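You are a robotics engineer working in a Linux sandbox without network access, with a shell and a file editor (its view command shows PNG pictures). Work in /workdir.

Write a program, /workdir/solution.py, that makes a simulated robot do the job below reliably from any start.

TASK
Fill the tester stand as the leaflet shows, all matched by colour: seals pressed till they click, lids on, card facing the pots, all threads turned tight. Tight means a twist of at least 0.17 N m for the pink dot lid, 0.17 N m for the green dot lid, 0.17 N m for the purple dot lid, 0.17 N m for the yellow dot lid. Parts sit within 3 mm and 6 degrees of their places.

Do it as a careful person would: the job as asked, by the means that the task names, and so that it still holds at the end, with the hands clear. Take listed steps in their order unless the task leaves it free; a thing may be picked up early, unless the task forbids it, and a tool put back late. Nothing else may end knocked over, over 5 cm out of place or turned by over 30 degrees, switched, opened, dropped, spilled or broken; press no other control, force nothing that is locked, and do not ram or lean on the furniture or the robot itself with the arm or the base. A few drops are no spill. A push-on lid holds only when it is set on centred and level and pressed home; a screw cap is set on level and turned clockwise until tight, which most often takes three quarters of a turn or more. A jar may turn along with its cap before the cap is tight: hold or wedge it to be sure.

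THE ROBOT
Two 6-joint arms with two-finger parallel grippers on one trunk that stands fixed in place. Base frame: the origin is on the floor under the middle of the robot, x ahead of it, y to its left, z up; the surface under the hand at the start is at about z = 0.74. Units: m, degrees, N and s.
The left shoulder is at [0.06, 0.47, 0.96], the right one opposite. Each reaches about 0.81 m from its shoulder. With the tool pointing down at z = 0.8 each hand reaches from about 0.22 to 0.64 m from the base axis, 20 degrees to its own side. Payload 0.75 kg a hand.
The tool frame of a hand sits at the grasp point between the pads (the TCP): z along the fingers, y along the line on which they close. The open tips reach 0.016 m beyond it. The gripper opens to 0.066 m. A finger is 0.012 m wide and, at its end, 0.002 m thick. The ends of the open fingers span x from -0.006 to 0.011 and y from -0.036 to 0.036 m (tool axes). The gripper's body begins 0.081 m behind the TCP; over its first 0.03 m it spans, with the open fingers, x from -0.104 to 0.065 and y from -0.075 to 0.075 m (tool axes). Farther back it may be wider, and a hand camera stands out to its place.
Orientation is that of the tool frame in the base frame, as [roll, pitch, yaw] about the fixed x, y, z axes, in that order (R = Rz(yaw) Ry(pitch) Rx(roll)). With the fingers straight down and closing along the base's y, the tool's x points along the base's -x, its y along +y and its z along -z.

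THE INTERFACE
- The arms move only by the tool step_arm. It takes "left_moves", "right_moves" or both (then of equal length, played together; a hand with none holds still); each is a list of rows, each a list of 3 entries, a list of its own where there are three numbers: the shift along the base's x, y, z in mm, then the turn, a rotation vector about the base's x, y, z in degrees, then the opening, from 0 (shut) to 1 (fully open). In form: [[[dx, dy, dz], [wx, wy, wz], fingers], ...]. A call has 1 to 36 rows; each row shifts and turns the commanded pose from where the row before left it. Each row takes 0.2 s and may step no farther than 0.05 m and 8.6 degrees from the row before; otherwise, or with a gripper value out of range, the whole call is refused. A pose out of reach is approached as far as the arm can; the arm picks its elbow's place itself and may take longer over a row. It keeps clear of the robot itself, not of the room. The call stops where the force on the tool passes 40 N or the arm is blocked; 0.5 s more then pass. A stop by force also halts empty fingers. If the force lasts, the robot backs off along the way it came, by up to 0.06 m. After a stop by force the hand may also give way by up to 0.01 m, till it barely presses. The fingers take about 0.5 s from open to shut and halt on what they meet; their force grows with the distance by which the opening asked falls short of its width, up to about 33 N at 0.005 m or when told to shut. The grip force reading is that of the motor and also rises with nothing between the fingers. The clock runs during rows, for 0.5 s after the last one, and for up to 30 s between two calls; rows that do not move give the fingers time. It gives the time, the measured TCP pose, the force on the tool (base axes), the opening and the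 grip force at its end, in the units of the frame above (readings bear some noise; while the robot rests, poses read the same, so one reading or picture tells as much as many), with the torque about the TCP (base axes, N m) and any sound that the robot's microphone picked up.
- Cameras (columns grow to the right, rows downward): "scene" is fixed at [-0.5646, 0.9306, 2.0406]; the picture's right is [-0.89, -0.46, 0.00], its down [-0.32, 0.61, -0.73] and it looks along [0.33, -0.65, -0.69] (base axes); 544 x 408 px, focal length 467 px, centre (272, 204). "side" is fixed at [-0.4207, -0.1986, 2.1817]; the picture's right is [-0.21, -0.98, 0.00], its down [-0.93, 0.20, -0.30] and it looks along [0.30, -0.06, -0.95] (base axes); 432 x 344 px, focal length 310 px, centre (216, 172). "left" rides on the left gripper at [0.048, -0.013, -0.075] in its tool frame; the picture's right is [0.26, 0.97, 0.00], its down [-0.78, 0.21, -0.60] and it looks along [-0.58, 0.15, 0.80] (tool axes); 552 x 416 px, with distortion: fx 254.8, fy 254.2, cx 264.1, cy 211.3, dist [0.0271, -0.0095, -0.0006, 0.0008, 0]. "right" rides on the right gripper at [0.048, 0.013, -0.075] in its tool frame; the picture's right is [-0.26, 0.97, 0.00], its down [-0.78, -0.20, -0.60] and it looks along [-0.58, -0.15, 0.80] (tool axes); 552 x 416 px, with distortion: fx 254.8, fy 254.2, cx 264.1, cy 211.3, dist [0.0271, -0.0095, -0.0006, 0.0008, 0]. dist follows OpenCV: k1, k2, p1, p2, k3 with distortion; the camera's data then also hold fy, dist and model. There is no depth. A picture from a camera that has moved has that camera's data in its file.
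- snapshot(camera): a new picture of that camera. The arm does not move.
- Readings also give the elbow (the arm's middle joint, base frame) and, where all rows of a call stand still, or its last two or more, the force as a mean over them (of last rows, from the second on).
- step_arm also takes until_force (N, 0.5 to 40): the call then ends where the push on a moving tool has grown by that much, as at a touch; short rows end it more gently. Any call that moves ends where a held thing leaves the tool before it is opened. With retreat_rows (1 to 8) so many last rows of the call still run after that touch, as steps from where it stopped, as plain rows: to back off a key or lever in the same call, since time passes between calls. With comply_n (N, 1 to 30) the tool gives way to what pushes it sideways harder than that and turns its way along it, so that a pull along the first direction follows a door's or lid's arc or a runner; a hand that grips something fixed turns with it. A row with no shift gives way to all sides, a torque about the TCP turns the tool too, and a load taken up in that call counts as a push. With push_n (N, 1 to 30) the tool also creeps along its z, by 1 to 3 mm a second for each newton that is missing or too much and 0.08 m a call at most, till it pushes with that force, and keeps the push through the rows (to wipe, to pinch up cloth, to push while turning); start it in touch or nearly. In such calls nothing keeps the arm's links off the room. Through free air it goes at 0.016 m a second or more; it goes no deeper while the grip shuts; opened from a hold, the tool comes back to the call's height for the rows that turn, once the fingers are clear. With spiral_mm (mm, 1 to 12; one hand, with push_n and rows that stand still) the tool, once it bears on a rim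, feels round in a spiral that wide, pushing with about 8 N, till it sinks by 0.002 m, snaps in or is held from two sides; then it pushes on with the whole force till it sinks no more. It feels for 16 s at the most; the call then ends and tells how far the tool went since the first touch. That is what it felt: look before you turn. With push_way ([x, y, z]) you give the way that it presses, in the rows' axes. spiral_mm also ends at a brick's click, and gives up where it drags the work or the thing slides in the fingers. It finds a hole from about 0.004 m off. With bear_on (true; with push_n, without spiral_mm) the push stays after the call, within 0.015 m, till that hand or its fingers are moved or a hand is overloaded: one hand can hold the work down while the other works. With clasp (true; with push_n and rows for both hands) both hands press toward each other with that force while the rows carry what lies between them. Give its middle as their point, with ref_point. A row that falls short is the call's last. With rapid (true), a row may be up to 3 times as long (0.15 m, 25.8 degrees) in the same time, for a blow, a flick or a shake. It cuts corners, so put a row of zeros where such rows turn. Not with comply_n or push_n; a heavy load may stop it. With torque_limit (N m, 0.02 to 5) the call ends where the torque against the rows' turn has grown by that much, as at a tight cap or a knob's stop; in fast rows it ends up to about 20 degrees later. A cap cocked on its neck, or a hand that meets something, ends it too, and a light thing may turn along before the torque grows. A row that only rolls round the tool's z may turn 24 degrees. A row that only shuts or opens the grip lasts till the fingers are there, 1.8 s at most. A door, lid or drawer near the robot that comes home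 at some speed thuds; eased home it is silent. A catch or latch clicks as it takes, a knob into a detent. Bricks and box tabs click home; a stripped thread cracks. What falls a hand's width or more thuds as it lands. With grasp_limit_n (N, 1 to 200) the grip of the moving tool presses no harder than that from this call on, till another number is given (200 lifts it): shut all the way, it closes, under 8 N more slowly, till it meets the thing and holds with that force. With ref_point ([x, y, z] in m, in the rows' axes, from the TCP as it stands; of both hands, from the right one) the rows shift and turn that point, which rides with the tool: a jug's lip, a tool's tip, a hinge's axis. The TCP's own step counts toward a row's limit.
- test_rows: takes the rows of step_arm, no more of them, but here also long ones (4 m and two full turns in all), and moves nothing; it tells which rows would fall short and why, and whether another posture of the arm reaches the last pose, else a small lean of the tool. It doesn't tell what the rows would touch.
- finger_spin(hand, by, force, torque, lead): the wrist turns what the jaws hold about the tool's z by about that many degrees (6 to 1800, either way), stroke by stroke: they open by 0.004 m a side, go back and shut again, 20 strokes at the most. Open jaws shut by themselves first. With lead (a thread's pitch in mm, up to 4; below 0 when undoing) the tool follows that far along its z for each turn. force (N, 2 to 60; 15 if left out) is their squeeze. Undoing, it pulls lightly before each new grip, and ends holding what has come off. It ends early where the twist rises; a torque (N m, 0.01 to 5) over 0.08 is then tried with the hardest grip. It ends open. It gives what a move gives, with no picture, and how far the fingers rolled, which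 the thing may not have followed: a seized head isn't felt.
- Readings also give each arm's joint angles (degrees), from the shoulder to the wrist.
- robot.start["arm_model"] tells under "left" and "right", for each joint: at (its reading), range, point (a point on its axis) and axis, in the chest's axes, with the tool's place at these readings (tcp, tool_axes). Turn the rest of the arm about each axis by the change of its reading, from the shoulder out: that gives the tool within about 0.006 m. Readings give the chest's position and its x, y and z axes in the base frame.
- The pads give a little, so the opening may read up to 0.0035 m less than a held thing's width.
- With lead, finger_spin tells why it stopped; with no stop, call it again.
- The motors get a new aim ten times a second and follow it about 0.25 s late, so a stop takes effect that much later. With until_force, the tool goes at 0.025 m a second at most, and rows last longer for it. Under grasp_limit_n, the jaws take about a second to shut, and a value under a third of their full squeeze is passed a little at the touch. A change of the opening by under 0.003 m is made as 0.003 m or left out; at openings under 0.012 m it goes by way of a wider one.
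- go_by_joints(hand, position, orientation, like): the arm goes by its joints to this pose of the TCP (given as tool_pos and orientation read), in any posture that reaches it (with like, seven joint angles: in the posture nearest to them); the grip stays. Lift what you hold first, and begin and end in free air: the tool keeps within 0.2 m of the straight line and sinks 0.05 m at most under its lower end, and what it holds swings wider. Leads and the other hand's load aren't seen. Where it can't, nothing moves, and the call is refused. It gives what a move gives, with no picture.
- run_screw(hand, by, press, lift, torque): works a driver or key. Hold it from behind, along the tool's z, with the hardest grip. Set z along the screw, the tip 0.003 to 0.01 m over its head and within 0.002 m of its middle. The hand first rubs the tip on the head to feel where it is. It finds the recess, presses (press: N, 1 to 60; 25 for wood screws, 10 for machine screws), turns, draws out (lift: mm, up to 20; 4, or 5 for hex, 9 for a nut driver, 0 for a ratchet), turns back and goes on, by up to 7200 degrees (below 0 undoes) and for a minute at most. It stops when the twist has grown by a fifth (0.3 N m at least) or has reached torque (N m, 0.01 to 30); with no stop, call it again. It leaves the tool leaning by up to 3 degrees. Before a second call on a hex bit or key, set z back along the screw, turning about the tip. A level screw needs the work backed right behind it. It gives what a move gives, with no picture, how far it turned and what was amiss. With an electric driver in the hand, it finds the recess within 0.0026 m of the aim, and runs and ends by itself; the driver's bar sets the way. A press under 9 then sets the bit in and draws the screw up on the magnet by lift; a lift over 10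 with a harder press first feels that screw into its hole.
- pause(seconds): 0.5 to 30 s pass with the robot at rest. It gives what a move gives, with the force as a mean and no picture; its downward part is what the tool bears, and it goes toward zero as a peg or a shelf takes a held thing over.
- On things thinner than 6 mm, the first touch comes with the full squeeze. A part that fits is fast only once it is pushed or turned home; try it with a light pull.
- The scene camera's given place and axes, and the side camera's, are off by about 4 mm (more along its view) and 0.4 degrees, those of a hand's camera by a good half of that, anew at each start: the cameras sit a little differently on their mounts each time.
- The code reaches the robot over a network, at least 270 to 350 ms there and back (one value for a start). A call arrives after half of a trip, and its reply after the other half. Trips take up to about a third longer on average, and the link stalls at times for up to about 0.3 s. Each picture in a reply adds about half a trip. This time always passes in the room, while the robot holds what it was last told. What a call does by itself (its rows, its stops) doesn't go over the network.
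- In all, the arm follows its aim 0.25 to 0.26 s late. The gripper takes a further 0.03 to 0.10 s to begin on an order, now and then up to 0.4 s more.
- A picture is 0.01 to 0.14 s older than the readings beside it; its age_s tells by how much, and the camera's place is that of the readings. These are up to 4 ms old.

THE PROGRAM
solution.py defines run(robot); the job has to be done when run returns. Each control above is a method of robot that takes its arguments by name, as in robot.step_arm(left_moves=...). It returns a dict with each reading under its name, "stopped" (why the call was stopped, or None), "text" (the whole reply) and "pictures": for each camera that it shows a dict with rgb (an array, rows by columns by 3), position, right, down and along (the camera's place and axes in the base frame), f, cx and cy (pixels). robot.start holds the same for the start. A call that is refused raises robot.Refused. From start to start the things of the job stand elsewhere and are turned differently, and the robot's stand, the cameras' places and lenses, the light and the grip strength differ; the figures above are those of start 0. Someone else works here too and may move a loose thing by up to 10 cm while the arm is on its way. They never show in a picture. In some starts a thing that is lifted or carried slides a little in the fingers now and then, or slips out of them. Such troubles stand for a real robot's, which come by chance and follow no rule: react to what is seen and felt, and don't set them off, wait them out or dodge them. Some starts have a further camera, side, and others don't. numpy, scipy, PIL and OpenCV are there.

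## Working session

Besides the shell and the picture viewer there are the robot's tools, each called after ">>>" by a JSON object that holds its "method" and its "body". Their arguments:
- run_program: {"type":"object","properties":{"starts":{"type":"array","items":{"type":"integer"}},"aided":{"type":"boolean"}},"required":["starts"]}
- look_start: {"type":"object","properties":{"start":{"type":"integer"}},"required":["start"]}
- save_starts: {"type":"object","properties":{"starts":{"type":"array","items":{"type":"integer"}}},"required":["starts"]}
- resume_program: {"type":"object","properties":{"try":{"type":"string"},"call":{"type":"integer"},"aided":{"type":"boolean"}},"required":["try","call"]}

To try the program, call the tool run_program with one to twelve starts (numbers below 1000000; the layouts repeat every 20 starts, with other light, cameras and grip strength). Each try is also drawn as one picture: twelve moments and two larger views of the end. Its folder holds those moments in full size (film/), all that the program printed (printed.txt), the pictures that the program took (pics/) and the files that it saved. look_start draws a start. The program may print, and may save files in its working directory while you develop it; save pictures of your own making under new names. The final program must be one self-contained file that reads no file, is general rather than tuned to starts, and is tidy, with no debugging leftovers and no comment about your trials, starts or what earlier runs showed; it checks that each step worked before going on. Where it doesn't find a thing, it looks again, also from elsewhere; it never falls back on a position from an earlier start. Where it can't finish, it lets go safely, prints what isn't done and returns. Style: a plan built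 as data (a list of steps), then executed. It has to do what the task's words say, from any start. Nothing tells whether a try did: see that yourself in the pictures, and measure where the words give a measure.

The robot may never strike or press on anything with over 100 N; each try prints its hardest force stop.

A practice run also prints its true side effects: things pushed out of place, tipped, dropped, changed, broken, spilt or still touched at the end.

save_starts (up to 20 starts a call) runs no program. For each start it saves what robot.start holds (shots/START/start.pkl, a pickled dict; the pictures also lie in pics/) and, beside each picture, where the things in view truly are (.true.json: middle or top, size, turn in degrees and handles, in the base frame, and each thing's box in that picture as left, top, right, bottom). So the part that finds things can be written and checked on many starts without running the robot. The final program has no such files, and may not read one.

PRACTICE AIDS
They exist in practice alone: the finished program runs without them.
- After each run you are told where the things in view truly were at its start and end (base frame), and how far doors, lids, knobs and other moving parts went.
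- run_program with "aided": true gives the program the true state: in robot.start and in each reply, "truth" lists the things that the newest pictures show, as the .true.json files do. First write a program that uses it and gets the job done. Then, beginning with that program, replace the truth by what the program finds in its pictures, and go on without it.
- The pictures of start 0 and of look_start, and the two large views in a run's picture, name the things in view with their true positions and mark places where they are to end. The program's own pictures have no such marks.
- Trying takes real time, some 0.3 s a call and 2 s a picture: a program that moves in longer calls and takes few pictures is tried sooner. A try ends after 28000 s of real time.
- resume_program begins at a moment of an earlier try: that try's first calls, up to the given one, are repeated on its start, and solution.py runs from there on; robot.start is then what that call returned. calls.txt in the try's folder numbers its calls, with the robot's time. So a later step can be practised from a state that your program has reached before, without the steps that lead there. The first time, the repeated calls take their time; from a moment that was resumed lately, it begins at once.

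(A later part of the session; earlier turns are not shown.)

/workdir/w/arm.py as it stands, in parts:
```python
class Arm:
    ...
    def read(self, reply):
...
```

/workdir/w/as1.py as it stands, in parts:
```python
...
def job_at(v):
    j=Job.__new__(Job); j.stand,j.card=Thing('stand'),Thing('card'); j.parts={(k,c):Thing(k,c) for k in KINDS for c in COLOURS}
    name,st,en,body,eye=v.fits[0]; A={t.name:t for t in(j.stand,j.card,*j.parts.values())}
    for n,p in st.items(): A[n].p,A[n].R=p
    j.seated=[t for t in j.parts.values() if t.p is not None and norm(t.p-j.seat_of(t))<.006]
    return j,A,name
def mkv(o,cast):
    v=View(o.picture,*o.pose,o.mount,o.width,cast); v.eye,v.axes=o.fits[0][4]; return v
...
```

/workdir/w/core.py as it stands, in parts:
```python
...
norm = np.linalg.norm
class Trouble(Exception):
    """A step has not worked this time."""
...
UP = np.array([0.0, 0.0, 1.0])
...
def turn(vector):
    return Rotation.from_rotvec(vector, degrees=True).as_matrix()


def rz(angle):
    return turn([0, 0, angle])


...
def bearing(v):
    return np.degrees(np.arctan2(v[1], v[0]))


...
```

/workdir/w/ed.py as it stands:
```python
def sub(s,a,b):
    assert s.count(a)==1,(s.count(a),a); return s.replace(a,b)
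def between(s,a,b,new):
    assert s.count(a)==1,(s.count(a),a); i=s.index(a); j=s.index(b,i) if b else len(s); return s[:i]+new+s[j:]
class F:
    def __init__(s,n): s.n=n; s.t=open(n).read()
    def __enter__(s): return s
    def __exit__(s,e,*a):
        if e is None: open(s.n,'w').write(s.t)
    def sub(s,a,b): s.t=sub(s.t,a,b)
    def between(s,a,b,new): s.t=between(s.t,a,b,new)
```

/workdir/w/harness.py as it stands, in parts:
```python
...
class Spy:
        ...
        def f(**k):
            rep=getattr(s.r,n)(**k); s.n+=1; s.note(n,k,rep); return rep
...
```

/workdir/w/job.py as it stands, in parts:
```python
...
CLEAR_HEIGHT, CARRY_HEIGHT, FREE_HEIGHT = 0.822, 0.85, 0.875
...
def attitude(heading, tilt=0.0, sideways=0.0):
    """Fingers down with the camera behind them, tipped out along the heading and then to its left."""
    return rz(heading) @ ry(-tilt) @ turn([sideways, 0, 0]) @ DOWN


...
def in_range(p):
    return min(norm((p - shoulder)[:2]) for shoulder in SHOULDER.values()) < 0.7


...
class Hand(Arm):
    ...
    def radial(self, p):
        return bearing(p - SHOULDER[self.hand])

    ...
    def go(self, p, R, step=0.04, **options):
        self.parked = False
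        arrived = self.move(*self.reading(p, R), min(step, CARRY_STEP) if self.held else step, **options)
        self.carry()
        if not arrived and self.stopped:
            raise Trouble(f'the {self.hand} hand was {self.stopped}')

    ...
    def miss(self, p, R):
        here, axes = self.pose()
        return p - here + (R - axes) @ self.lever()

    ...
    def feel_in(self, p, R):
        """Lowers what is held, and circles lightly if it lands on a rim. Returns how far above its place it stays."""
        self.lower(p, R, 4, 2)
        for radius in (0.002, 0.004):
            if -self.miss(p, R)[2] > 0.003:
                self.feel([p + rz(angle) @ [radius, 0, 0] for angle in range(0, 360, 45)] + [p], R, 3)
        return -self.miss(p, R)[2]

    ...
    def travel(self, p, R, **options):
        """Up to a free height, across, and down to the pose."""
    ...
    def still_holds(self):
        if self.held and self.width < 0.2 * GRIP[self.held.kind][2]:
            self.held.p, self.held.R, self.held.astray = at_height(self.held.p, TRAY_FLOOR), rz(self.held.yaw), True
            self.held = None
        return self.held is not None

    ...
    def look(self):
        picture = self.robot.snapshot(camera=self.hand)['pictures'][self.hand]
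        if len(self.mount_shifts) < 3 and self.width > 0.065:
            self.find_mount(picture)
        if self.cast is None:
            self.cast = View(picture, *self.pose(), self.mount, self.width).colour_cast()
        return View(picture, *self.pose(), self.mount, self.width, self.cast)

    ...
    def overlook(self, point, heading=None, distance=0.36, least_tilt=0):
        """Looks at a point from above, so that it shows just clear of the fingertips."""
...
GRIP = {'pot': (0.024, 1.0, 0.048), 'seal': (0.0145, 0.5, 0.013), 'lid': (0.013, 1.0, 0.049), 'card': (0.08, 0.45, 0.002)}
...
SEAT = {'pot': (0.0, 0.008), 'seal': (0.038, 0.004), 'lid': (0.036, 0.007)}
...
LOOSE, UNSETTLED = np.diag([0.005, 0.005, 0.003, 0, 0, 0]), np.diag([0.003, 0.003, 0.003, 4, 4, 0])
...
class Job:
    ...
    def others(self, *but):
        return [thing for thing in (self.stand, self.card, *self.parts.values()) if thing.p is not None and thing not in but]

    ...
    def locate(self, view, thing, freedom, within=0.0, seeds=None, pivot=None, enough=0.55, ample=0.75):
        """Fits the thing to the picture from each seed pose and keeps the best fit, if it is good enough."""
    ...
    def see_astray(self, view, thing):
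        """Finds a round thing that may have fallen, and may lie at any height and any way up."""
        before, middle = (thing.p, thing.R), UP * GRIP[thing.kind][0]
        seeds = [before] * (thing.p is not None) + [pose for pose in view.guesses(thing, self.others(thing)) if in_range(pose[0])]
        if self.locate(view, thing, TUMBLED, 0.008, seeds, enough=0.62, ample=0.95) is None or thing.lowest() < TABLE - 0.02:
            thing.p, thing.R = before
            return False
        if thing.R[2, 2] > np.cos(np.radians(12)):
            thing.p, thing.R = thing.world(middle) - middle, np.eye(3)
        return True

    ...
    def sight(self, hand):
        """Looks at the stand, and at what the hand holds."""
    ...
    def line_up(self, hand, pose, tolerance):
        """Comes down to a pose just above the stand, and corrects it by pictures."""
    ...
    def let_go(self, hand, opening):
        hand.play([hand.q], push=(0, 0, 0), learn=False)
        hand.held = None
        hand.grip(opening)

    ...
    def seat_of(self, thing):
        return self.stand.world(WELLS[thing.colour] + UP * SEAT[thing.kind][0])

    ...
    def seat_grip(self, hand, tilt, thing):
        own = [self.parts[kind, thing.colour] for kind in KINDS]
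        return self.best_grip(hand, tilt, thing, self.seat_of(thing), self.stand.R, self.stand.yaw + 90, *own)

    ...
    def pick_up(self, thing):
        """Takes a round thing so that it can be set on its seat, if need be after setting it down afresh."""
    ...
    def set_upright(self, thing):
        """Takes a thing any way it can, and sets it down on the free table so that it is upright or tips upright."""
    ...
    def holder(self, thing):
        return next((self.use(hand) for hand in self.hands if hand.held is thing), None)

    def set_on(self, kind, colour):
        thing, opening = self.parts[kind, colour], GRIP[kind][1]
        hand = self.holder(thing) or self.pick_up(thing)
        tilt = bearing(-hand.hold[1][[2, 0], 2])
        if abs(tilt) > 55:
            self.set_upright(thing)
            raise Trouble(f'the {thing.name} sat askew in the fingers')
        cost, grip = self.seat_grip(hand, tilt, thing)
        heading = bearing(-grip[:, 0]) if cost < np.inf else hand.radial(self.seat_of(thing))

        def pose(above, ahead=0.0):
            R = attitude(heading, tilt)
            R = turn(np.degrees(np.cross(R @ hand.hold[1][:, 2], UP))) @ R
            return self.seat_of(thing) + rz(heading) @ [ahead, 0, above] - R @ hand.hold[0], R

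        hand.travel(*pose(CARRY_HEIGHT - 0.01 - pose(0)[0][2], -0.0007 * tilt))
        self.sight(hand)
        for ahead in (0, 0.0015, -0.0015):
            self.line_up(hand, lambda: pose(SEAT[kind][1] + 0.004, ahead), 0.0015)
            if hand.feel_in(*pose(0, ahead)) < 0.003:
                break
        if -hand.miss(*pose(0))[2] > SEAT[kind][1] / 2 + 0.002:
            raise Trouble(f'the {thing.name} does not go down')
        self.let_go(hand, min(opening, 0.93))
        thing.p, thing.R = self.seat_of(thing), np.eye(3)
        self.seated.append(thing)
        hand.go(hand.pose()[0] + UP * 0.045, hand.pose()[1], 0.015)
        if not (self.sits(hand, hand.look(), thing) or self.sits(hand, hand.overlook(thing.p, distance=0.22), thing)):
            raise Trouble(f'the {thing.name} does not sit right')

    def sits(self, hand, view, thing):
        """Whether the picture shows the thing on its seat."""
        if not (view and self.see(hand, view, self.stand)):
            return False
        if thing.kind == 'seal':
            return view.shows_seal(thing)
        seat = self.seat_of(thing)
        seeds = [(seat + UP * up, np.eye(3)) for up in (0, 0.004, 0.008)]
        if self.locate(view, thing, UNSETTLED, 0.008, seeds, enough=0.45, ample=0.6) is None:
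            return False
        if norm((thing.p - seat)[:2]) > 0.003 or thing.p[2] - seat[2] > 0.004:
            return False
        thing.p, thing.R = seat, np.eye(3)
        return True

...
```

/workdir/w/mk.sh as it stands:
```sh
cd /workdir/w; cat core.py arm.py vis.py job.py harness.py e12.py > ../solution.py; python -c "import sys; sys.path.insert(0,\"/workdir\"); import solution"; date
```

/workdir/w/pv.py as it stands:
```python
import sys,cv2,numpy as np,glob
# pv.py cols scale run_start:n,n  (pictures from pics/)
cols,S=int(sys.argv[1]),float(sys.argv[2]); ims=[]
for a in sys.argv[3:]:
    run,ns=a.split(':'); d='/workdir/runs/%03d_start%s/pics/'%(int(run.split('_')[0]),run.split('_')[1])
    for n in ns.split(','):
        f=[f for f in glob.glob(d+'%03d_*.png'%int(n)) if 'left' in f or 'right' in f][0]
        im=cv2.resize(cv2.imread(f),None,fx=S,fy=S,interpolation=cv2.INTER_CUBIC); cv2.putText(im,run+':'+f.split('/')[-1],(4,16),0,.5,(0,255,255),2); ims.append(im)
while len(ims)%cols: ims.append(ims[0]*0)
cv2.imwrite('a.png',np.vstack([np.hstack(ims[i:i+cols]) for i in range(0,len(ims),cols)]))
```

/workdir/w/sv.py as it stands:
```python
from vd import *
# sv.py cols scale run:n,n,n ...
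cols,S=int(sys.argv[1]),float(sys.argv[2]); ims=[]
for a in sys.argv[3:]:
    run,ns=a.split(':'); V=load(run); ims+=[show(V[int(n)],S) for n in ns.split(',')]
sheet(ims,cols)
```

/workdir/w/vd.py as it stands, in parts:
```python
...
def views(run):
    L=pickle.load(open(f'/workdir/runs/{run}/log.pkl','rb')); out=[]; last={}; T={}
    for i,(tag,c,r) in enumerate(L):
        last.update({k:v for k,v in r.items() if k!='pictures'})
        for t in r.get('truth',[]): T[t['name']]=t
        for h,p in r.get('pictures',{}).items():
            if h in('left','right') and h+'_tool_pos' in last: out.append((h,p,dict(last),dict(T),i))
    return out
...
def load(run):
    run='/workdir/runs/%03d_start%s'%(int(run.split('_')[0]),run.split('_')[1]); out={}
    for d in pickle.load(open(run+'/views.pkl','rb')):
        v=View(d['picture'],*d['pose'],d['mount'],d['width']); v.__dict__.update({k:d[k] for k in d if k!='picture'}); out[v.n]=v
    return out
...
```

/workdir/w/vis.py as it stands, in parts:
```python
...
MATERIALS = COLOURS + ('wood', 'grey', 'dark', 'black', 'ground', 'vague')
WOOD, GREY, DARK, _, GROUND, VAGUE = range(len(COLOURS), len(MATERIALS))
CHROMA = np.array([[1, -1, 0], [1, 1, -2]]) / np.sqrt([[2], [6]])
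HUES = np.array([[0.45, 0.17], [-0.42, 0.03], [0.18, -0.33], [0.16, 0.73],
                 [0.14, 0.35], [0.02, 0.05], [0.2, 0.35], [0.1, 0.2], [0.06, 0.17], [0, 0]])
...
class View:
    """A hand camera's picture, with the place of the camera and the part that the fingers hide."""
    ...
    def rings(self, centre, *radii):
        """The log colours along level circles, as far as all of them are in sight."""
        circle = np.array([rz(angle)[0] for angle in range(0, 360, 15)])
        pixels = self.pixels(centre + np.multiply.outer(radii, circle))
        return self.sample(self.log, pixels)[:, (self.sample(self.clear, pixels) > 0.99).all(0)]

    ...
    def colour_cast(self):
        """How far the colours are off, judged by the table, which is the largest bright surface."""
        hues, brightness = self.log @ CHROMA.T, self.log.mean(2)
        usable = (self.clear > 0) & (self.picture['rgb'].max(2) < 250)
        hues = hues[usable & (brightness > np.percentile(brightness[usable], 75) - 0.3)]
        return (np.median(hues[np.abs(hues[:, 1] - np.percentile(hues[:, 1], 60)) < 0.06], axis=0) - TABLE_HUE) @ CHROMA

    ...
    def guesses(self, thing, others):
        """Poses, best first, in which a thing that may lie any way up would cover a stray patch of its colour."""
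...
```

```bash
cd /workdir/w && awk '/DROP/{f=1} f' ../runs/039_start127/trace.txt | cut -c1-170 | grep -v "NO$" | head -70
```

```text
[104 170s] DROP green pot 10 16 est c[403.5,262.9,846.4] t0 true c[374.0,152.0,769.0] t87
[104 170s] TROUBLE the left hand was stopped: injected drop
[106 173s]   z 0.8555
[108 175s] ===== 3 set_on pot green
[108 175s] find green pot
[111 178s]   l see green pot [0.09, 0.75, 0.84, 0.63, 0.61, 0.74, 0.83, 0.72] d[37.6,97.5,25.4] tilt90.8 err[15.1,-12.4,21.4]
[111 178s]   astray green pot True est c[375.5,155.6,769.1] t90 true c[374.0,152.0,769.0] t87
[113 184s]   l see green pot [0.8, 0.59, 0.73, 0.66, 0.44, 0.7, 0.48, 0.49] d[-0.1,-1.4,-2.5] tilt85.7 err[15.0,-13.8,18.9]
[113 184s]   astray green pot True est c[375.3,154.0,768.5] t85 true c[374.0,152.0,769.0] t87
[113 184s]   grasp green pot left hand tilt 20 tau 80 est c[375.3,154.0,768.5] t85 true c[374.0,152.0,769.0] t87
[113 184s] approach left green pot
[115 193s]   l see green pot [1.0] d[1.5,3.2,1.2] tilt88.9 err[16.6,-10.6,20.2]
[115 193s]   astray green pot True est c[376.5,157.0,768.6] t88 true c[374.0,152.0,769.0] t87
[115 193s]   q [-56.  26. 104.  25.  50. 160.] left lean[ 1.8 -0.8  0. ] roll-0.9 rise-1.0
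[118 199s]   settled off [-0.4,-0.9,10.8]
[119 201s] TROUBLE the fingers closed on the wrong width
[121 204s]   z 0.7903
[122 206s] ===== 3 set_on pot green
[122 206s] find green pot
[124 211s]   l see green pot [0.78, 0.72, 0.82, 0.67, 0.59, 0.75, 0.77, 0.58] d[-17.3,32.0,-9.5] tilt91.7 err[-8.7,16.4,11.7]
[124 211s]   astray green pot True est c[386.4,157.0,758.1] t91 true c[382.0,157.0,768.0] t90
[126 216s]   l see green pot [0.71, 0.79, 0.57, 0.47, 0.59, 0.78, 0.64, 0.75] d[17.8,-22.9,18.5] tilt165.0 err[9.1,-6.5,30.1]
[126 216s]   astray green pot True est c[386.8,153.9,756.8] t165 true c[382.0,157.0,768.0] t90
[126 216s]   grasp green pot left hand tilt 14 tau 180 est c[386.8,153.9,756.8] t165 true c[382.0,157.0,768.0] t90
[126 216s] approach left green pot
[129 225s]   l see green pot [0.5, 0.57, 0.58, 0.57, 0.67, 0.61, 0.68, 0.75] d[7.2,-8.1,-1.6] tilt91.2 err[16.3,-14.6,28.5]
[129 225s]   astray green pot True est c[385.2,158.8,775.1] t91 true c[382.0,157.0,768.0] t90
[129 225s] TROUBLE the green pot is not where it was
[131 230s]   z 0.8019
[132 232s] ===== 3 set_on pot green
[132 232s] find green pot
[134 234s]   l see green pot [0.73, 0.76, 0.75, 0.6, 0.91, 0.73, 0.65, 0.59] d[-22.7,30.0,-18.4] tilt92.9 err[-6.4,15.4,10.1]
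[134 234s]   astray green pot True est c[387.3,155.0,756.0] t92 true c[382.0,157.0,768.0] t90
[136 239s]   l see green pot [0.83, 0.81, 0.42, 0.73, 0.54, 0.59, 0.75, 0.75] d[-2.9,3.3,11.0] tilt91.1 err[-9.3,18.7,21.1]
[136 239s]   astray green pot True est c[384.8,158.6,767.7] t91 true c[382.0,157.0,768.0] t90
[136 239s]   grasp green pot left hand tilt 28 tau 70 est c[384.8,158.6,767.7] t91 true c[382.0,157.0,768.0] t90
[136 239s] approach left green pot
[139 246s]   l see green pot [0.71, 0.54, 0.47, 0.43, 0.41, 0.31, 0.68, 0.49] d[21.8,-31.9,-1.4] tilt92.0 err[12.5,-13.2,19.7]
[139 246s]   astray green pot True est c[381.6,160.3,765.9] t91 true c[382.0,157.0,768.0] t90
[139 246s] TROUBLE the green pot is not where it was
[141 252s]   z 0.8105
[142 254s] ===== 3 set_on pot green
[142 254s] find green pot
[144 255s]   l see green pot [0.85, 0.8, 0.7, 0.55, 0.56, 0.73, 0.76, 0.91] d[-17.1,29.3,-9.9] tilt93.4 err[-4.6,16.1,9.8]
[144 255s]   astray green pot True est c[389.2,155.7,755.5] t93 true c[382.0,157.0,768.0] t90
[146 260s]   l see green pot [0.86, 0.75, 0.41, 0.58, 0.8, 0.51, 0.2, 0.56] d[-3.0,-0.2,7.3] tilt95.2 err[-7.7,15.8,17.1]
[146 260s]   astray green pot True est c[386.2,155.6,762.2] t95 true c[382.0,157.0,768.0] t90
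[146 260s]   grasp green pot left hand tilt 20 tau 89 est c[386.2,155.6,762.2] t95 true c[382.0,157.0,768.0] t90
[146 260s] approach left green pot
[150 269s]   l see green pot [0.78, 0.61, 0.57, 0.66, 0.64, 0.65, 0.42, 0.54] d[-4.3,-1.2,0.5] tilt86.7 err[-11.9,14.6,17.6]
[150 269s]   astray green pot True est c[382.1,154.4,765.8] t86 true c[382.0,157.0,768.0] t90
[152 273s]   l see green pot [0.76, 0.67, 0.63, 0.62, 0.51, 0.65, 0.64, 0.56] d[1.4,1.1,1.7] tilt85.2 err[-10.5,15.7,19.3]
[152 273s]   astray green pot True est c[383.2,155.4,768.1] t85 true c[382.0,157.0,768.0] t90
[152 273s]   q [-34.  41.  77. -19.  76.  28.] left lean[ 1.8 -0.8  0. ] roll-0.9 rise-1.0
[155 280s]   settled off [-1.1,-0.4,24.1]
[156 282s] TROUBLE the fingers closed on the wrong width
[158 286s]   z 0.8057
[159 287s] ===== 3 set_on pot green
[159 287s] find green pot
[161 289s]   l see green pot [0.87, 0.84, 0.89, 0.9, 0.4, 0.71, 0.88, 0.81] d[11.5,-28.2,9.4] tilt149.3 err[9.0,-12.5,28.7]
[161 289s]   astray green pot True est c[378.7,154.3,757.7] t149 true c[374.0,157.0,768.0] t90
[163 293s]   l see green pot [0.72, 0.48, 0.77, 0.5, 0.34, 0.5, 0.76, 0.64] d[2.8,-4.8,-16.3] tilt87.7 err[11.8,-17.3,12.4]
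[163 293s]   astray green pot True est c[375.7,158.1,760.3] t87 true c[374.0,157.0,768.0] t90
[163 293s]   grasp green pot left hand tilt 7 tau 80 est c[375.7,158.1,760.3] t87 true c[374.0,157.0,768.0] t90
[163 293s] approach left green pot
[165 302s]   l see green pot [1.0] d[0.1,-0.0,9.4] tilt91.6 err[11.9,-17.3,21.8]
[165 302s]   astray green pot True est c[375.9,158.1,768.2] t91 true c[374.0,157.0,768.0] t90
[167 306s]   l see green pot [0.47, 0.64, 0.42, 0.4, 0.42, 0.34, 0.49, 0.53] d[-20.3,17.0,2.7] tilt141.8 err[-8.4,-0.3,24.5]
[167 306s]   astray green pot True est c[376.8,163.3,755.1] t141 true c[374.0,157.0,768.0] t90
[167 306s] TROUBLE the green pot is not where it was
```

```bash
cd /workdir/w && python - <<'E'
import pickle
for r,lo,hi in(('039_start127',104,171),('039_start139',657,715),('039_start129',672,730),('039_start133',240,275)):
    print(r,[v['n'] for v in pickle.load(open(f'../runs/{r}/views.pkl','rb')) if lo<=v['n']<=hi])
E
```

```text
039_start127 [111, 113, 115, 124, 126, 129, 134, 136, 139, 144, 146, 150, 152, 161, 163, 165, 167]
039_start139 [663, 665, 668, 671, 674, 677, 679, 683, 686, 690, 692, 696, 699, 703, 705, 708, 711, 715]
039_start129 [678, 680, 683, 686, 689, 692, 694, 697, 699, 701, 704, 707, 709, 711, 716, 718, 721, 724, 726, 730]
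039_start133 [240, 244, 247, 254, 261, 263, 265, 268, 270, 272]
```

```bash
cd /workdir/w && python pv.py 3 1 39_127:113,115,152 39_139:663,665,679 39_129:678,680,716 39_133:244,247,263
```

```text
Traceback (most recent call last):
  File "/workdir/w/pv.py", line 7, in <module>
    f=[f for f in glob.glob(d+'%03d_*.png'%int(n)) if 'left' in f or 'right' in f][0]
      ~~~~~~~~~~~~~~~~~~~~~~~~~~~~~~~~~~~~~~~~~~~~~~~~~~~~~~~~~~~~~~~~~~~~~~~~~~~~^^^
IndexError: list index out of range
```

View /workdir/w/a.png

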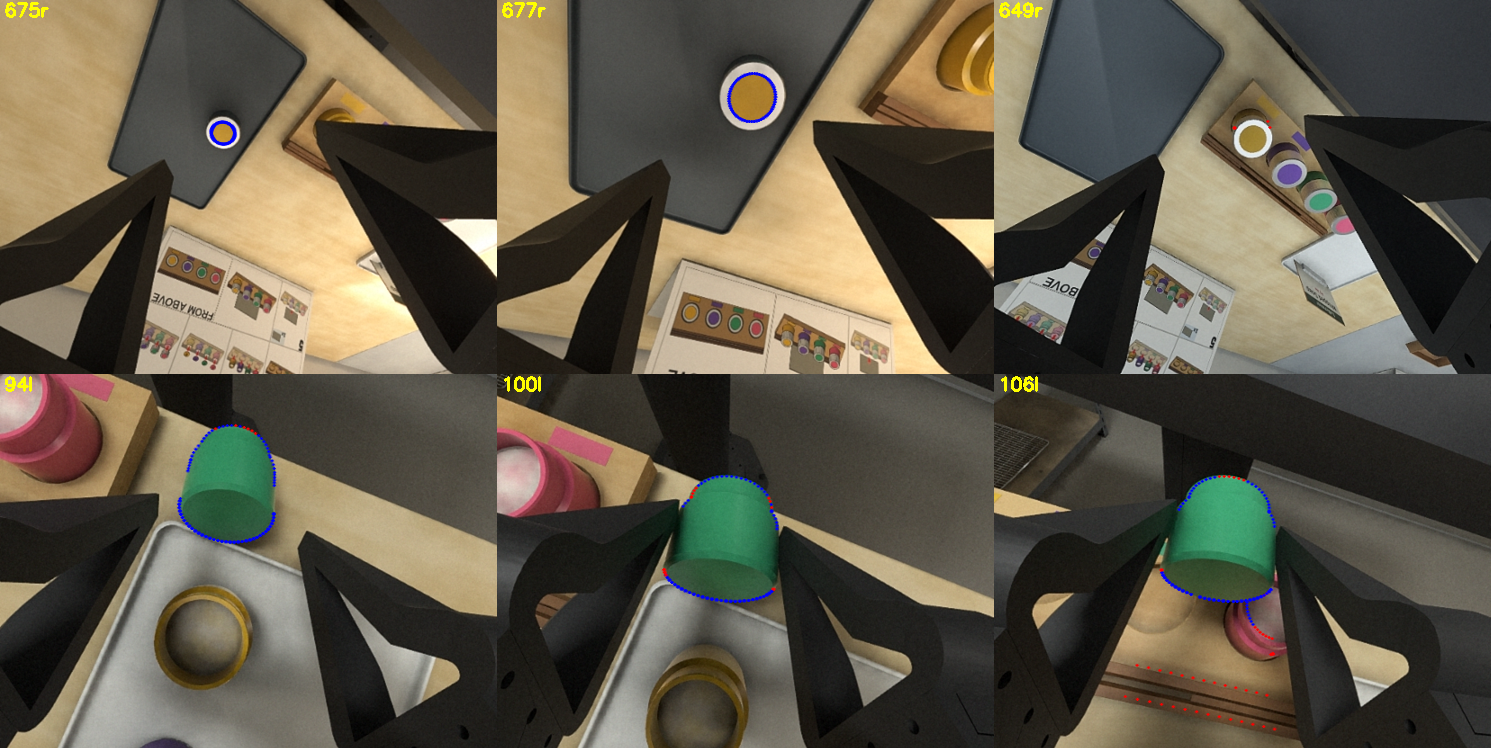

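```bash
cd /workdir/w && python sv.py 3 0.9 39_127:113,115,152 39_139:663,665,679 39_129:678,680,716 39_133:244,247,263
```

```text
(no output)
```

View /workdir/w/a.png

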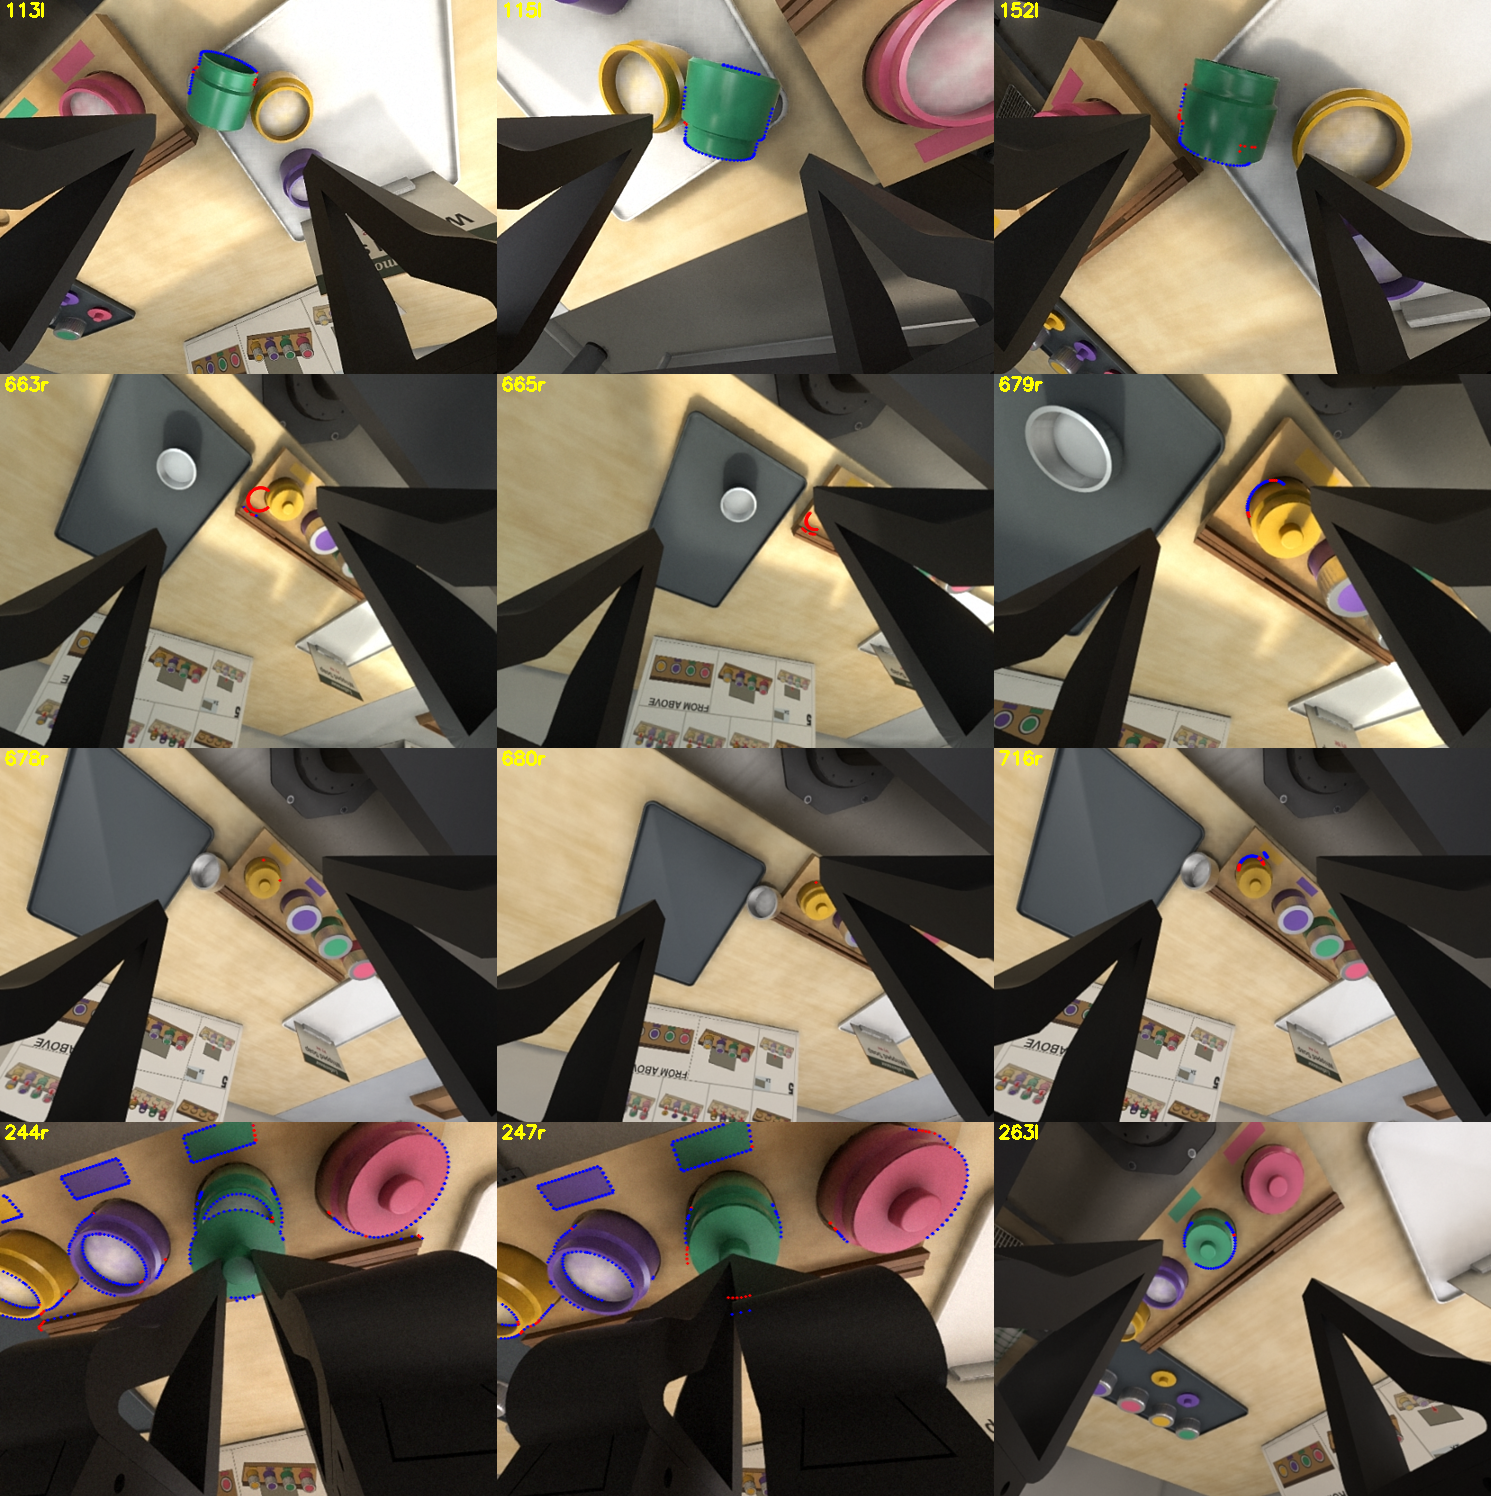

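```bash
cd /workdir/w && cat > as3.py <<'E'
from as1 import *
# lid 'sits' test on seats with and without a lid
pos,neg=[],[]
def tint(v,c,centre,*radii):
    hue=HUES[MATERIALS.index(c)]-HUES[GREY]; s=(v.rings(centre,*radii)@CHROMA.T-HUES[GREY])@hue/(hue@hue)
    return (s>.52).mean() if s.size>6 else np.nan
for run in sys.argv[1:]:
    V=load(run); cast={}; T=open(glob.glob('/workdir/runs/%03d_start%s/trace.txt'%(int(run.split('_')[0]),run.split('_')[1]))[0]).read().split('\n')
    S={};step=None
    for l in T:
        if '=====' in l: step=l.split()[-2:]
        if '  sits' in l: S[int(l[1:].split()[0])]=step
    for n,o in V.items():
        cast.setdefault(o.hand,View(o.picture,*o.pose,o.mount,o.width).colour_cast())
        if n in S and S[n][0]!='pot':
            j,A,name=job_at(o); v=mkv(o,cast[o.hand]); kind,c=S[n]
            en=o.fits[0][2]
            for k,p in en.items(): A[k].p,A[k].R=p
            t=j.parts['lid',c]; seat=j.seat_of(t); seeds=[(seat+UP*u,np.eye(3)) for u in(0,.004,.008)]
            ok=j.locate(v,t,UNSETTLED,.008,seeds,enough=.45,ample=.6) is not None and norm((t.p-seat)[:2])<=.003 and t.p[2]-seat[2]<=.004
            (pos if kind=='lid' else neg).append((ok,round(float(tint(v,c,seat+UP*.024,.0205)),2),round(float(tint(v,c,seat+UP*.024,.012)),2),c,run,n,round(1e3*(t.p[2]-seat[2]),1)))
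print(len(pos),sum(p[0] for p in pos),len(neg),sum(p[0] for p in neg))
print('pos',sorted(pos,key=lambda p:-p[1])[:6]); print('neg',sorted(neg,key=lambda p:p[1])[:6]); print([p for p in neg if p[0]][:8]); print(np.percentile([p[-1] for p in pos],[0,10,50,90,100]))
E
time python as3.py 39_124 39_129 39_130 39_131 39_132 39_135 39_138 39_139 38_104 38_112 38_116 38_117
```

```text
47 45 48 0
pos [(np.False_, 0.54, 1.0, 'yellow', '39_129', 756, np.float64(7.6)), (False, 0.5, 1.0, 'yellow', '39_129', 759, np.float64(7.5)), (np.True_, 0.0, 1.0, 'pink', '39_124', 347, np.float64(1.0)), (np.True_, 0.0, 1.0, 'green', '39_124', 454, np.float64(0.4)), (np.True_, 0.0, 1.0, 'purple', '39_124', 581, np.float64(1.0)), (np.True_, 0.0, 1.0, 'yellow', '39_124', 705, np.float64(-0.5))]
neg [(np.False_, 0.33, 0.58, 'green', '38_117', 244, np.float64(8.4)), (np.False_, 0.36, 0.67, 'green', '39_132', 240, np.float64(8.4)), (np.False_, 0.38, 0.88, 'green', '39_124', 243, np.float64(11.3)), (np.False_, 0.38, 1.0, 'green', '39_129', 264, np.float64(10.9)), (np.False_, 0.38, 1.0, 'purple', '39_129', 304, np.float64(11.5)), (np.False_, 0.38, 0.79, 'green', '39_135', 245, np.float64(11.1))]
[]
[-0.8   0.06  0.8   1.24  7.6 ]
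real	0m53.851s
user	0m50.001s
sys	0m3.614s
```

```bash
cd /workdir/w && cat > _e.py <<'E'
from ed import *
with F('job.py') as f:
    f.sub("""        seeds = [before] * (thing.p is not None) + [pose for pose in view.guesses(thing, self.others(thing)) if in_range(pose[0])]
""","""        same_colour = [other.p for other in self.others(thing) if other.colour == thing.colour]
        seeds = [(p, R) for p, R in [before] * (thing.p is not None) + view.guesses(thing, self.others(thing))
                 if in_range(p) and all(norm((p - other)[:2]) > 0.035 for other in same_colour)]
""")
    f.between("    def set_on(self, kind, colour):","    def sits(self",'''    def set_on(self, kind, colour):
        """Brings a part to its seat. One that slips out just over the seat may well land on it, which the picture tells."""
        thing = self.parts[kind, colour]
        hand = self.holder(thing) or self.pick_up(thing)
        try:
            self.lower_onto_seat(hand, thing)
        except Trouble:
            if hand.still_holds() or norm((thing.p - self.seat_of(thing))[:2]) > 0.02:
                raise
        self.let_go(hand, min(GRIP[kind][1], 0.93))
        thing.p, thing.R = self.seat_of(thing), np.eye(3)
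        self.seated.append(thing)
        hand.go(hand.pose()[0] + UP * 0.045, hand.pose()[1], 0.015)
        if not (self.sits(hand, hand.look(), thing) or self.sits(hand, hand.overlook(thing.p, distance=0.22), thing)):
            raise Trouble(f'the {thing.name} does not sit right')

    def lower_onto_seat(self, hand, thing):
        tilt, depth = bearing(-hand.hold[1][[2, 0], 2]), SEAT[thing.kind][1]
        if abs(tilt) > 55:
            self.set_upright(thing)
            raise Trouble(f'the {thing.name} sat askew in the fingers')
        cost, grip = self.seat_grip(hand, tilt, thing)
        heading = bearing(-grip[:, 0]) if cost < np.inf else hand.radial(self.seat_of(thing))

        def pose(above, ahead=0.0):
            R = attitude(heading, tilt)
            R = turn(np.degrees(np.cross(R @ hand.hold[1][:, 2], UP))) @ R
            return self.seat_of(thing) + rz(heading) @ [ahead, 0, above] - R @ hand.hold[0], R

        hand.travel(*pose(CARRY_HEIGHT - 0.01 - pose(0)[0][2], -0.0007 * tilt))
        self.sight(hand)
        for ahead in (0, 0.0015, -0.0015):
            self.line_up(hand, lambda: pose(depth + 0.004, ahead), 0.0015)
            if hand.feel_in(*pose(0, ahead)) < 0.003:
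                break
        if -hand.miss(*pose(0))[2] > depth / 2 + 0.002:
            raise Trouble(f'the {thing.name} does not go down')

''')
E
python _e.py; python as1.py 39_133:278:284 39_129:678:730 39_139:663:715 39_138:660:770 | cut -c1-120
```

```text
39_133 278 green seal False [325.689  71.521 819.653] t0 true [0.323, 0.056, 0.798] 0
39_133 284 green seal False [ 596.076 -281.453  760.769] t18 true [0.323, 0.056, 0.798] 0
39_129 678 yellow lid False [ 329.558 -103.392  756.   ] t0 true [0.376, -0.173, 0.765] 137
39_129 680 yellow lid False [ 329.558 -103.392  756.   ] t0 true [0.376, -0.173, 0.765] 137
39_129 683 yellow lid False [ 329.558 -103.392  756.   ] t0 true [0.376, -0.173, 0.765] 137
39_129 686 yellow lid False [ 329.558 -103.392  756.   ] t0 true [0.376, -0.173, 0.765] 137
39_129 689 yellow lid False [ 329.558 -103.392  756.   ] t0 true [0.376, -0.173, 0.765] 137
39_129 692 yellow lid False [ 329.558 -103.392  756.   ] t0 true [0.376, -0.173, 0.765] 137
39_129 694 yellow lid False [ 329.558 -103.392  756.   ] t0 true [0.376, -0.173, 0.765] 137
39_129 697 yellow lid False [ 329.558 -103.392  756.   ] t0 true [0.376, -0.173, 0.765] 137
39_129 699 yellow lid False [ 329.558 -103.392  756.   ] t0 true [0.376, -0.173, 0.765] 137
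39_129 701 yellow lid False [ 329.558 -103.392  756.   ] t0 true [0.376, -0.173, 0.765] 137
39_129 704 yellow lid False [ 329.558 -103.392  756.   ] t0 true [0.376, -0.173, 0.765] 137
39_129 707 yellow lid False [ 329.558 -103.392  756.   ] t0 true [0.376, -0.173, 0.765] 137
39_129 709 yellow lid False [ 329.558 -103.392  756.   ] t0 true [0.376, -0.173, 0.765] 137
39_129 711 yellow lid False [ 329.558 -103.392  756.   ] t0 true [0.376, -0.173, 0.765] 137
39_129 716 yellow lid False [ 329.558 -103.392  756.   ] t0 true [0.376, -0.173, 0.765] 137
39_129 718 yellow lid False [ 321.166 -117.974  768.204] t0 true [0.376, -0.173, 0.765] 137
39_129 721 yellow lid False [ 322.02  -120.99   771.027] t0 true [0.376, -0.173, 0.765] 137
39_129 724 yellow lid False [ 322.02  -120.99   771.027] t0 true [0.376, -0.173, 0.765] 137
39_129 726 yellow lid False [ 322.02  -120.99   771.027] t0 true [0.376, -0.173, 0.765] 137
39_129 730 yellow lid False [ 324.817 -125.896  772.137] t0 true [0.376, -0.173, 0.765] 137
39_139 663 yellow lid False [ 318.656 -109.502  756.   ] t0 true [0.355, -0.216, 0.756] 180
39_139 665 yellow lid False [ 318.656 -109.502  756.   ] t0 true [0.355, -0.216, 0.756] 180
39_139 668 yellow lid False [ 318.656 -109.502  756.   ] t0 true [0.355, -0.216, 0.756] 180
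39_139 671 yellow lid False [ 318.656 -109.502  756.   ] t0 true [0.355, -0.216, 0.756] 180
39_139 674 yellow lid False [ 318.656 -109.502  756.   ] t0 true [0.355, -0.216, 0.756] 180
39_139 677 yellow lid False [ 318.656 -109.502  756.   ] t0 true [0.355, -0.216, 0.756] 180
39_139 679 yellow lid False [ 299.65  -105.839  754.985] t14 true [0.355, -0.216, 0.756] 180
39_139 683 yellow lid False [ 296.399 -103.344  757.875] t21 true [0.355, -0.216, 0.756] 180
39_139 686 yellow lid False [ 296.399 -103.344  757.875] t21 true [0.355, -0.216, 0.756] 180
39_139 690 yellow lid False [ 296.057 -105.589  758.521] t22 true [0.355, -0.216, 0.756] 180
39_139 692 yellow lid False [ 297.898 -106.09   759.387] t25 true [0.355, -0.216, 0.756] 180
39_139 696 yellow lid False [ 294.838 -111.211  765.711] t33 true [0.355, -0.216, 0.756] 180
39_139 699 yellow lid False [ 294.838 -111.211  765.711] t33 true [0.355, -0.216, 0.756] 180
39_139 703 yellow lid True [ 300.541 -114.76   772.454] t41 true [0.355, -0.216, 0.756] 180
39_139 705 yellow lid True [ 296.57  -115.168  782.031] t33 true [0.355, -0.216, 0.756] 180
39_139 708 yellow lid False [ 296.57  -115.168  782.031] t33 true [0.355, -0.216, 0.756] 180
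39_139 711 yellow lid True [ 298.265 -117.164  785.809] t35 true [0.355, -0.216, 0.756] 180
39_139 715 yellow lid False [ 298.265 -117.164  785.809] t35 true [0.355, -0.216, 0.756] 180
39_138 663 yellow lid False [ 283.03  -139.065  756.   ] t0 true [0.297, -0.105, 0.786] 84
39_138 665 yellow lid False [ 283.03  -139.065  756.   ] t0 true [0.297, -0.105, 0.786] 84
39_138 668 yellow lid False [ 283.03  -139.065  756.   ] t0 true [0.297, -0.105, 0.786] 84
39_138 671 yellow lid False [ 283.03  -139.065  756.   ] t0 true [0.297, -0.105, 0.786] 84
39_138 673 yellow lid False [ 283.03  -139.065  756.   ] t0 true [0.297, -0.105, 0.786] 84
39_138 676 yellow lid True [302.166 -98.732 766.663] t0 true [0.297, -0.105, 0.786] 84
39_138 679 yellow lid False [302.166 -98.732 766.663] t0 true [0.297, -0.105, 0.786] 84
39_138 681 yellow lid False [302.166 -98.732 766.663] t0 true [0.297, -0.105, 0.786] 84
39_138 684 yellow lid False [302.166 -98.732 766.663] t0 true [0.297, -0.105, 0.786] 84
39_138 687 yellow lid False [302.166 -98.732 766.663] t0 true [0.297, -0.105, 0.786] 84
39_138 690 yellow lid False [302.166 -98.732 766.663] t0 true [0.297, -0.105, 0.786] 84
39_138 692 yellow lid False [302.166 -98.732 766.663] t0 true [0.297, -0.105, 0.786] 84
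39_138 695 yellow lid True [300.787 -98.942 773.138] t18 true [0.297, -0.105, 0.786] 84
39_138 700 yellow lid False [300.787 -98.942 773.138] t18 true [0.297, -0.105, 0.786] 84
39_138 703 yellow lid True [ 304.916 -108.785  774.425] t18 true [0.297, -0.105, 0.786] 84
39_138 706 yellow lid False [ 304.916 -108.785  774.425] t18 true [0.297, -0.105, 0.786] 84
39_138 709 yellow lid False [ 304.916 -108.785  774.425] t18 true [0.297, -0.105, 0.786] 84
39_138 712 yellow lid False [ 304.916 -108.785  774.425] t18 true [0.297, -0.105, 0.786] 84
39_138 714 yellow lid False [ 304.916 -108.785  774.425] t18 true [0.297, -0.105, 0.786] 84
39_138 717 yellow lid False [ 304.916 -108.785  774.425] t18 true [0.297, -0.105, 0.786] 84
39_138 720 yellow lid False [ 304.916 -108.785  774.425] t18 true [0.297, -0.105, 0.786] 84
39_138 722 yellow lid False [ 304.916 -108.785  774.425] t18 true [0.297, -0.105, 0.786] 84
39_138 725 yellow lid True [301.193 -99.823 772.972] t18 true [0.297, -0.105, 0.786] 84
39_138 730 yellow lid False [301.193 -99.823 772.972] t18 true [0.297, -0.105, 0.786] 84
39_138 732 yellow lid False [301.193 -99.823 772.972] t18 true [0.297, -0.105, 0.786] 84
39_138 735 yellow lid False [301.193 -99.823 772.972] t18 true [0.297, -0.105, 0.786] 84
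39_138 738 yellow lid False [301.193 -99.823 772.972] t18 true [0.297, -0.105, 0.786] 84
39_138 741 yellow lid True [ 301.265 -100.18   773.144] t19 true [0.297, -0.105, 0.786] 84
39_138 744 yellow lid False [ 301.265 -100.18   773.144] t19 true [0.297, -0.105, 0.786] 84
39_138 747 yellow lid False [ 301.265 -100.18   773.144] t19 true [0.297, -0.105, 0.786] 84
39_138 750 yellow lid False [ 301.265 -100.18   773.144] t19 true [0.297, -0.105, 0.786] 84
39_138 752 yellow lid False [ 301.265 -100.18   773.144] t19 true [0.297, -0.105, 0.786] 84
39_138 755 yellow lid False [ 301.265 -100.18   773.144] t19 true [0.297, -0.105, 0.786] 84
39_138 758 yellow lid False [ 301.265 -100.18   773.144] t19 true [0.297, -0.105, 0.786] 84
39_138 761 yellow lid True [301.716 -99.402 774.036] t18 true [0.297, -0.105, 0.786] 84
39_138 766 yellow lid False [301.716 -99.402 774.036] t18 true [0.297, -0.105, 0.786] 84
39_138 768 yellow lid False [301.716 -99.402 774.036] t18 true [0.297, -0.105, 0.786] 84
```

```bash
cd /workdir/w && cat > cfg.py <<'E'
calls=420
colours=('green',)
stop=7
def hook(G,job):
    import random
    left={'green pot':1,'green seal':1,'green lid':1}
    Job,ARM=G['Job'],G['ARM']; _lu=Job.line_up
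    def lu(j,h,pose,tol):
        if h.held and left.get(h.held.name,0):
            left[h.held.name]=0; ARM[0]=random.choice([0,0,1])
        try: _lu(j,h,pose,tol)
        finally: ARM[0]=None
    Job.line_up=lu
E
sh mk.sh
```

```text
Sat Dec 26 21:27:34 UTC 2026
```

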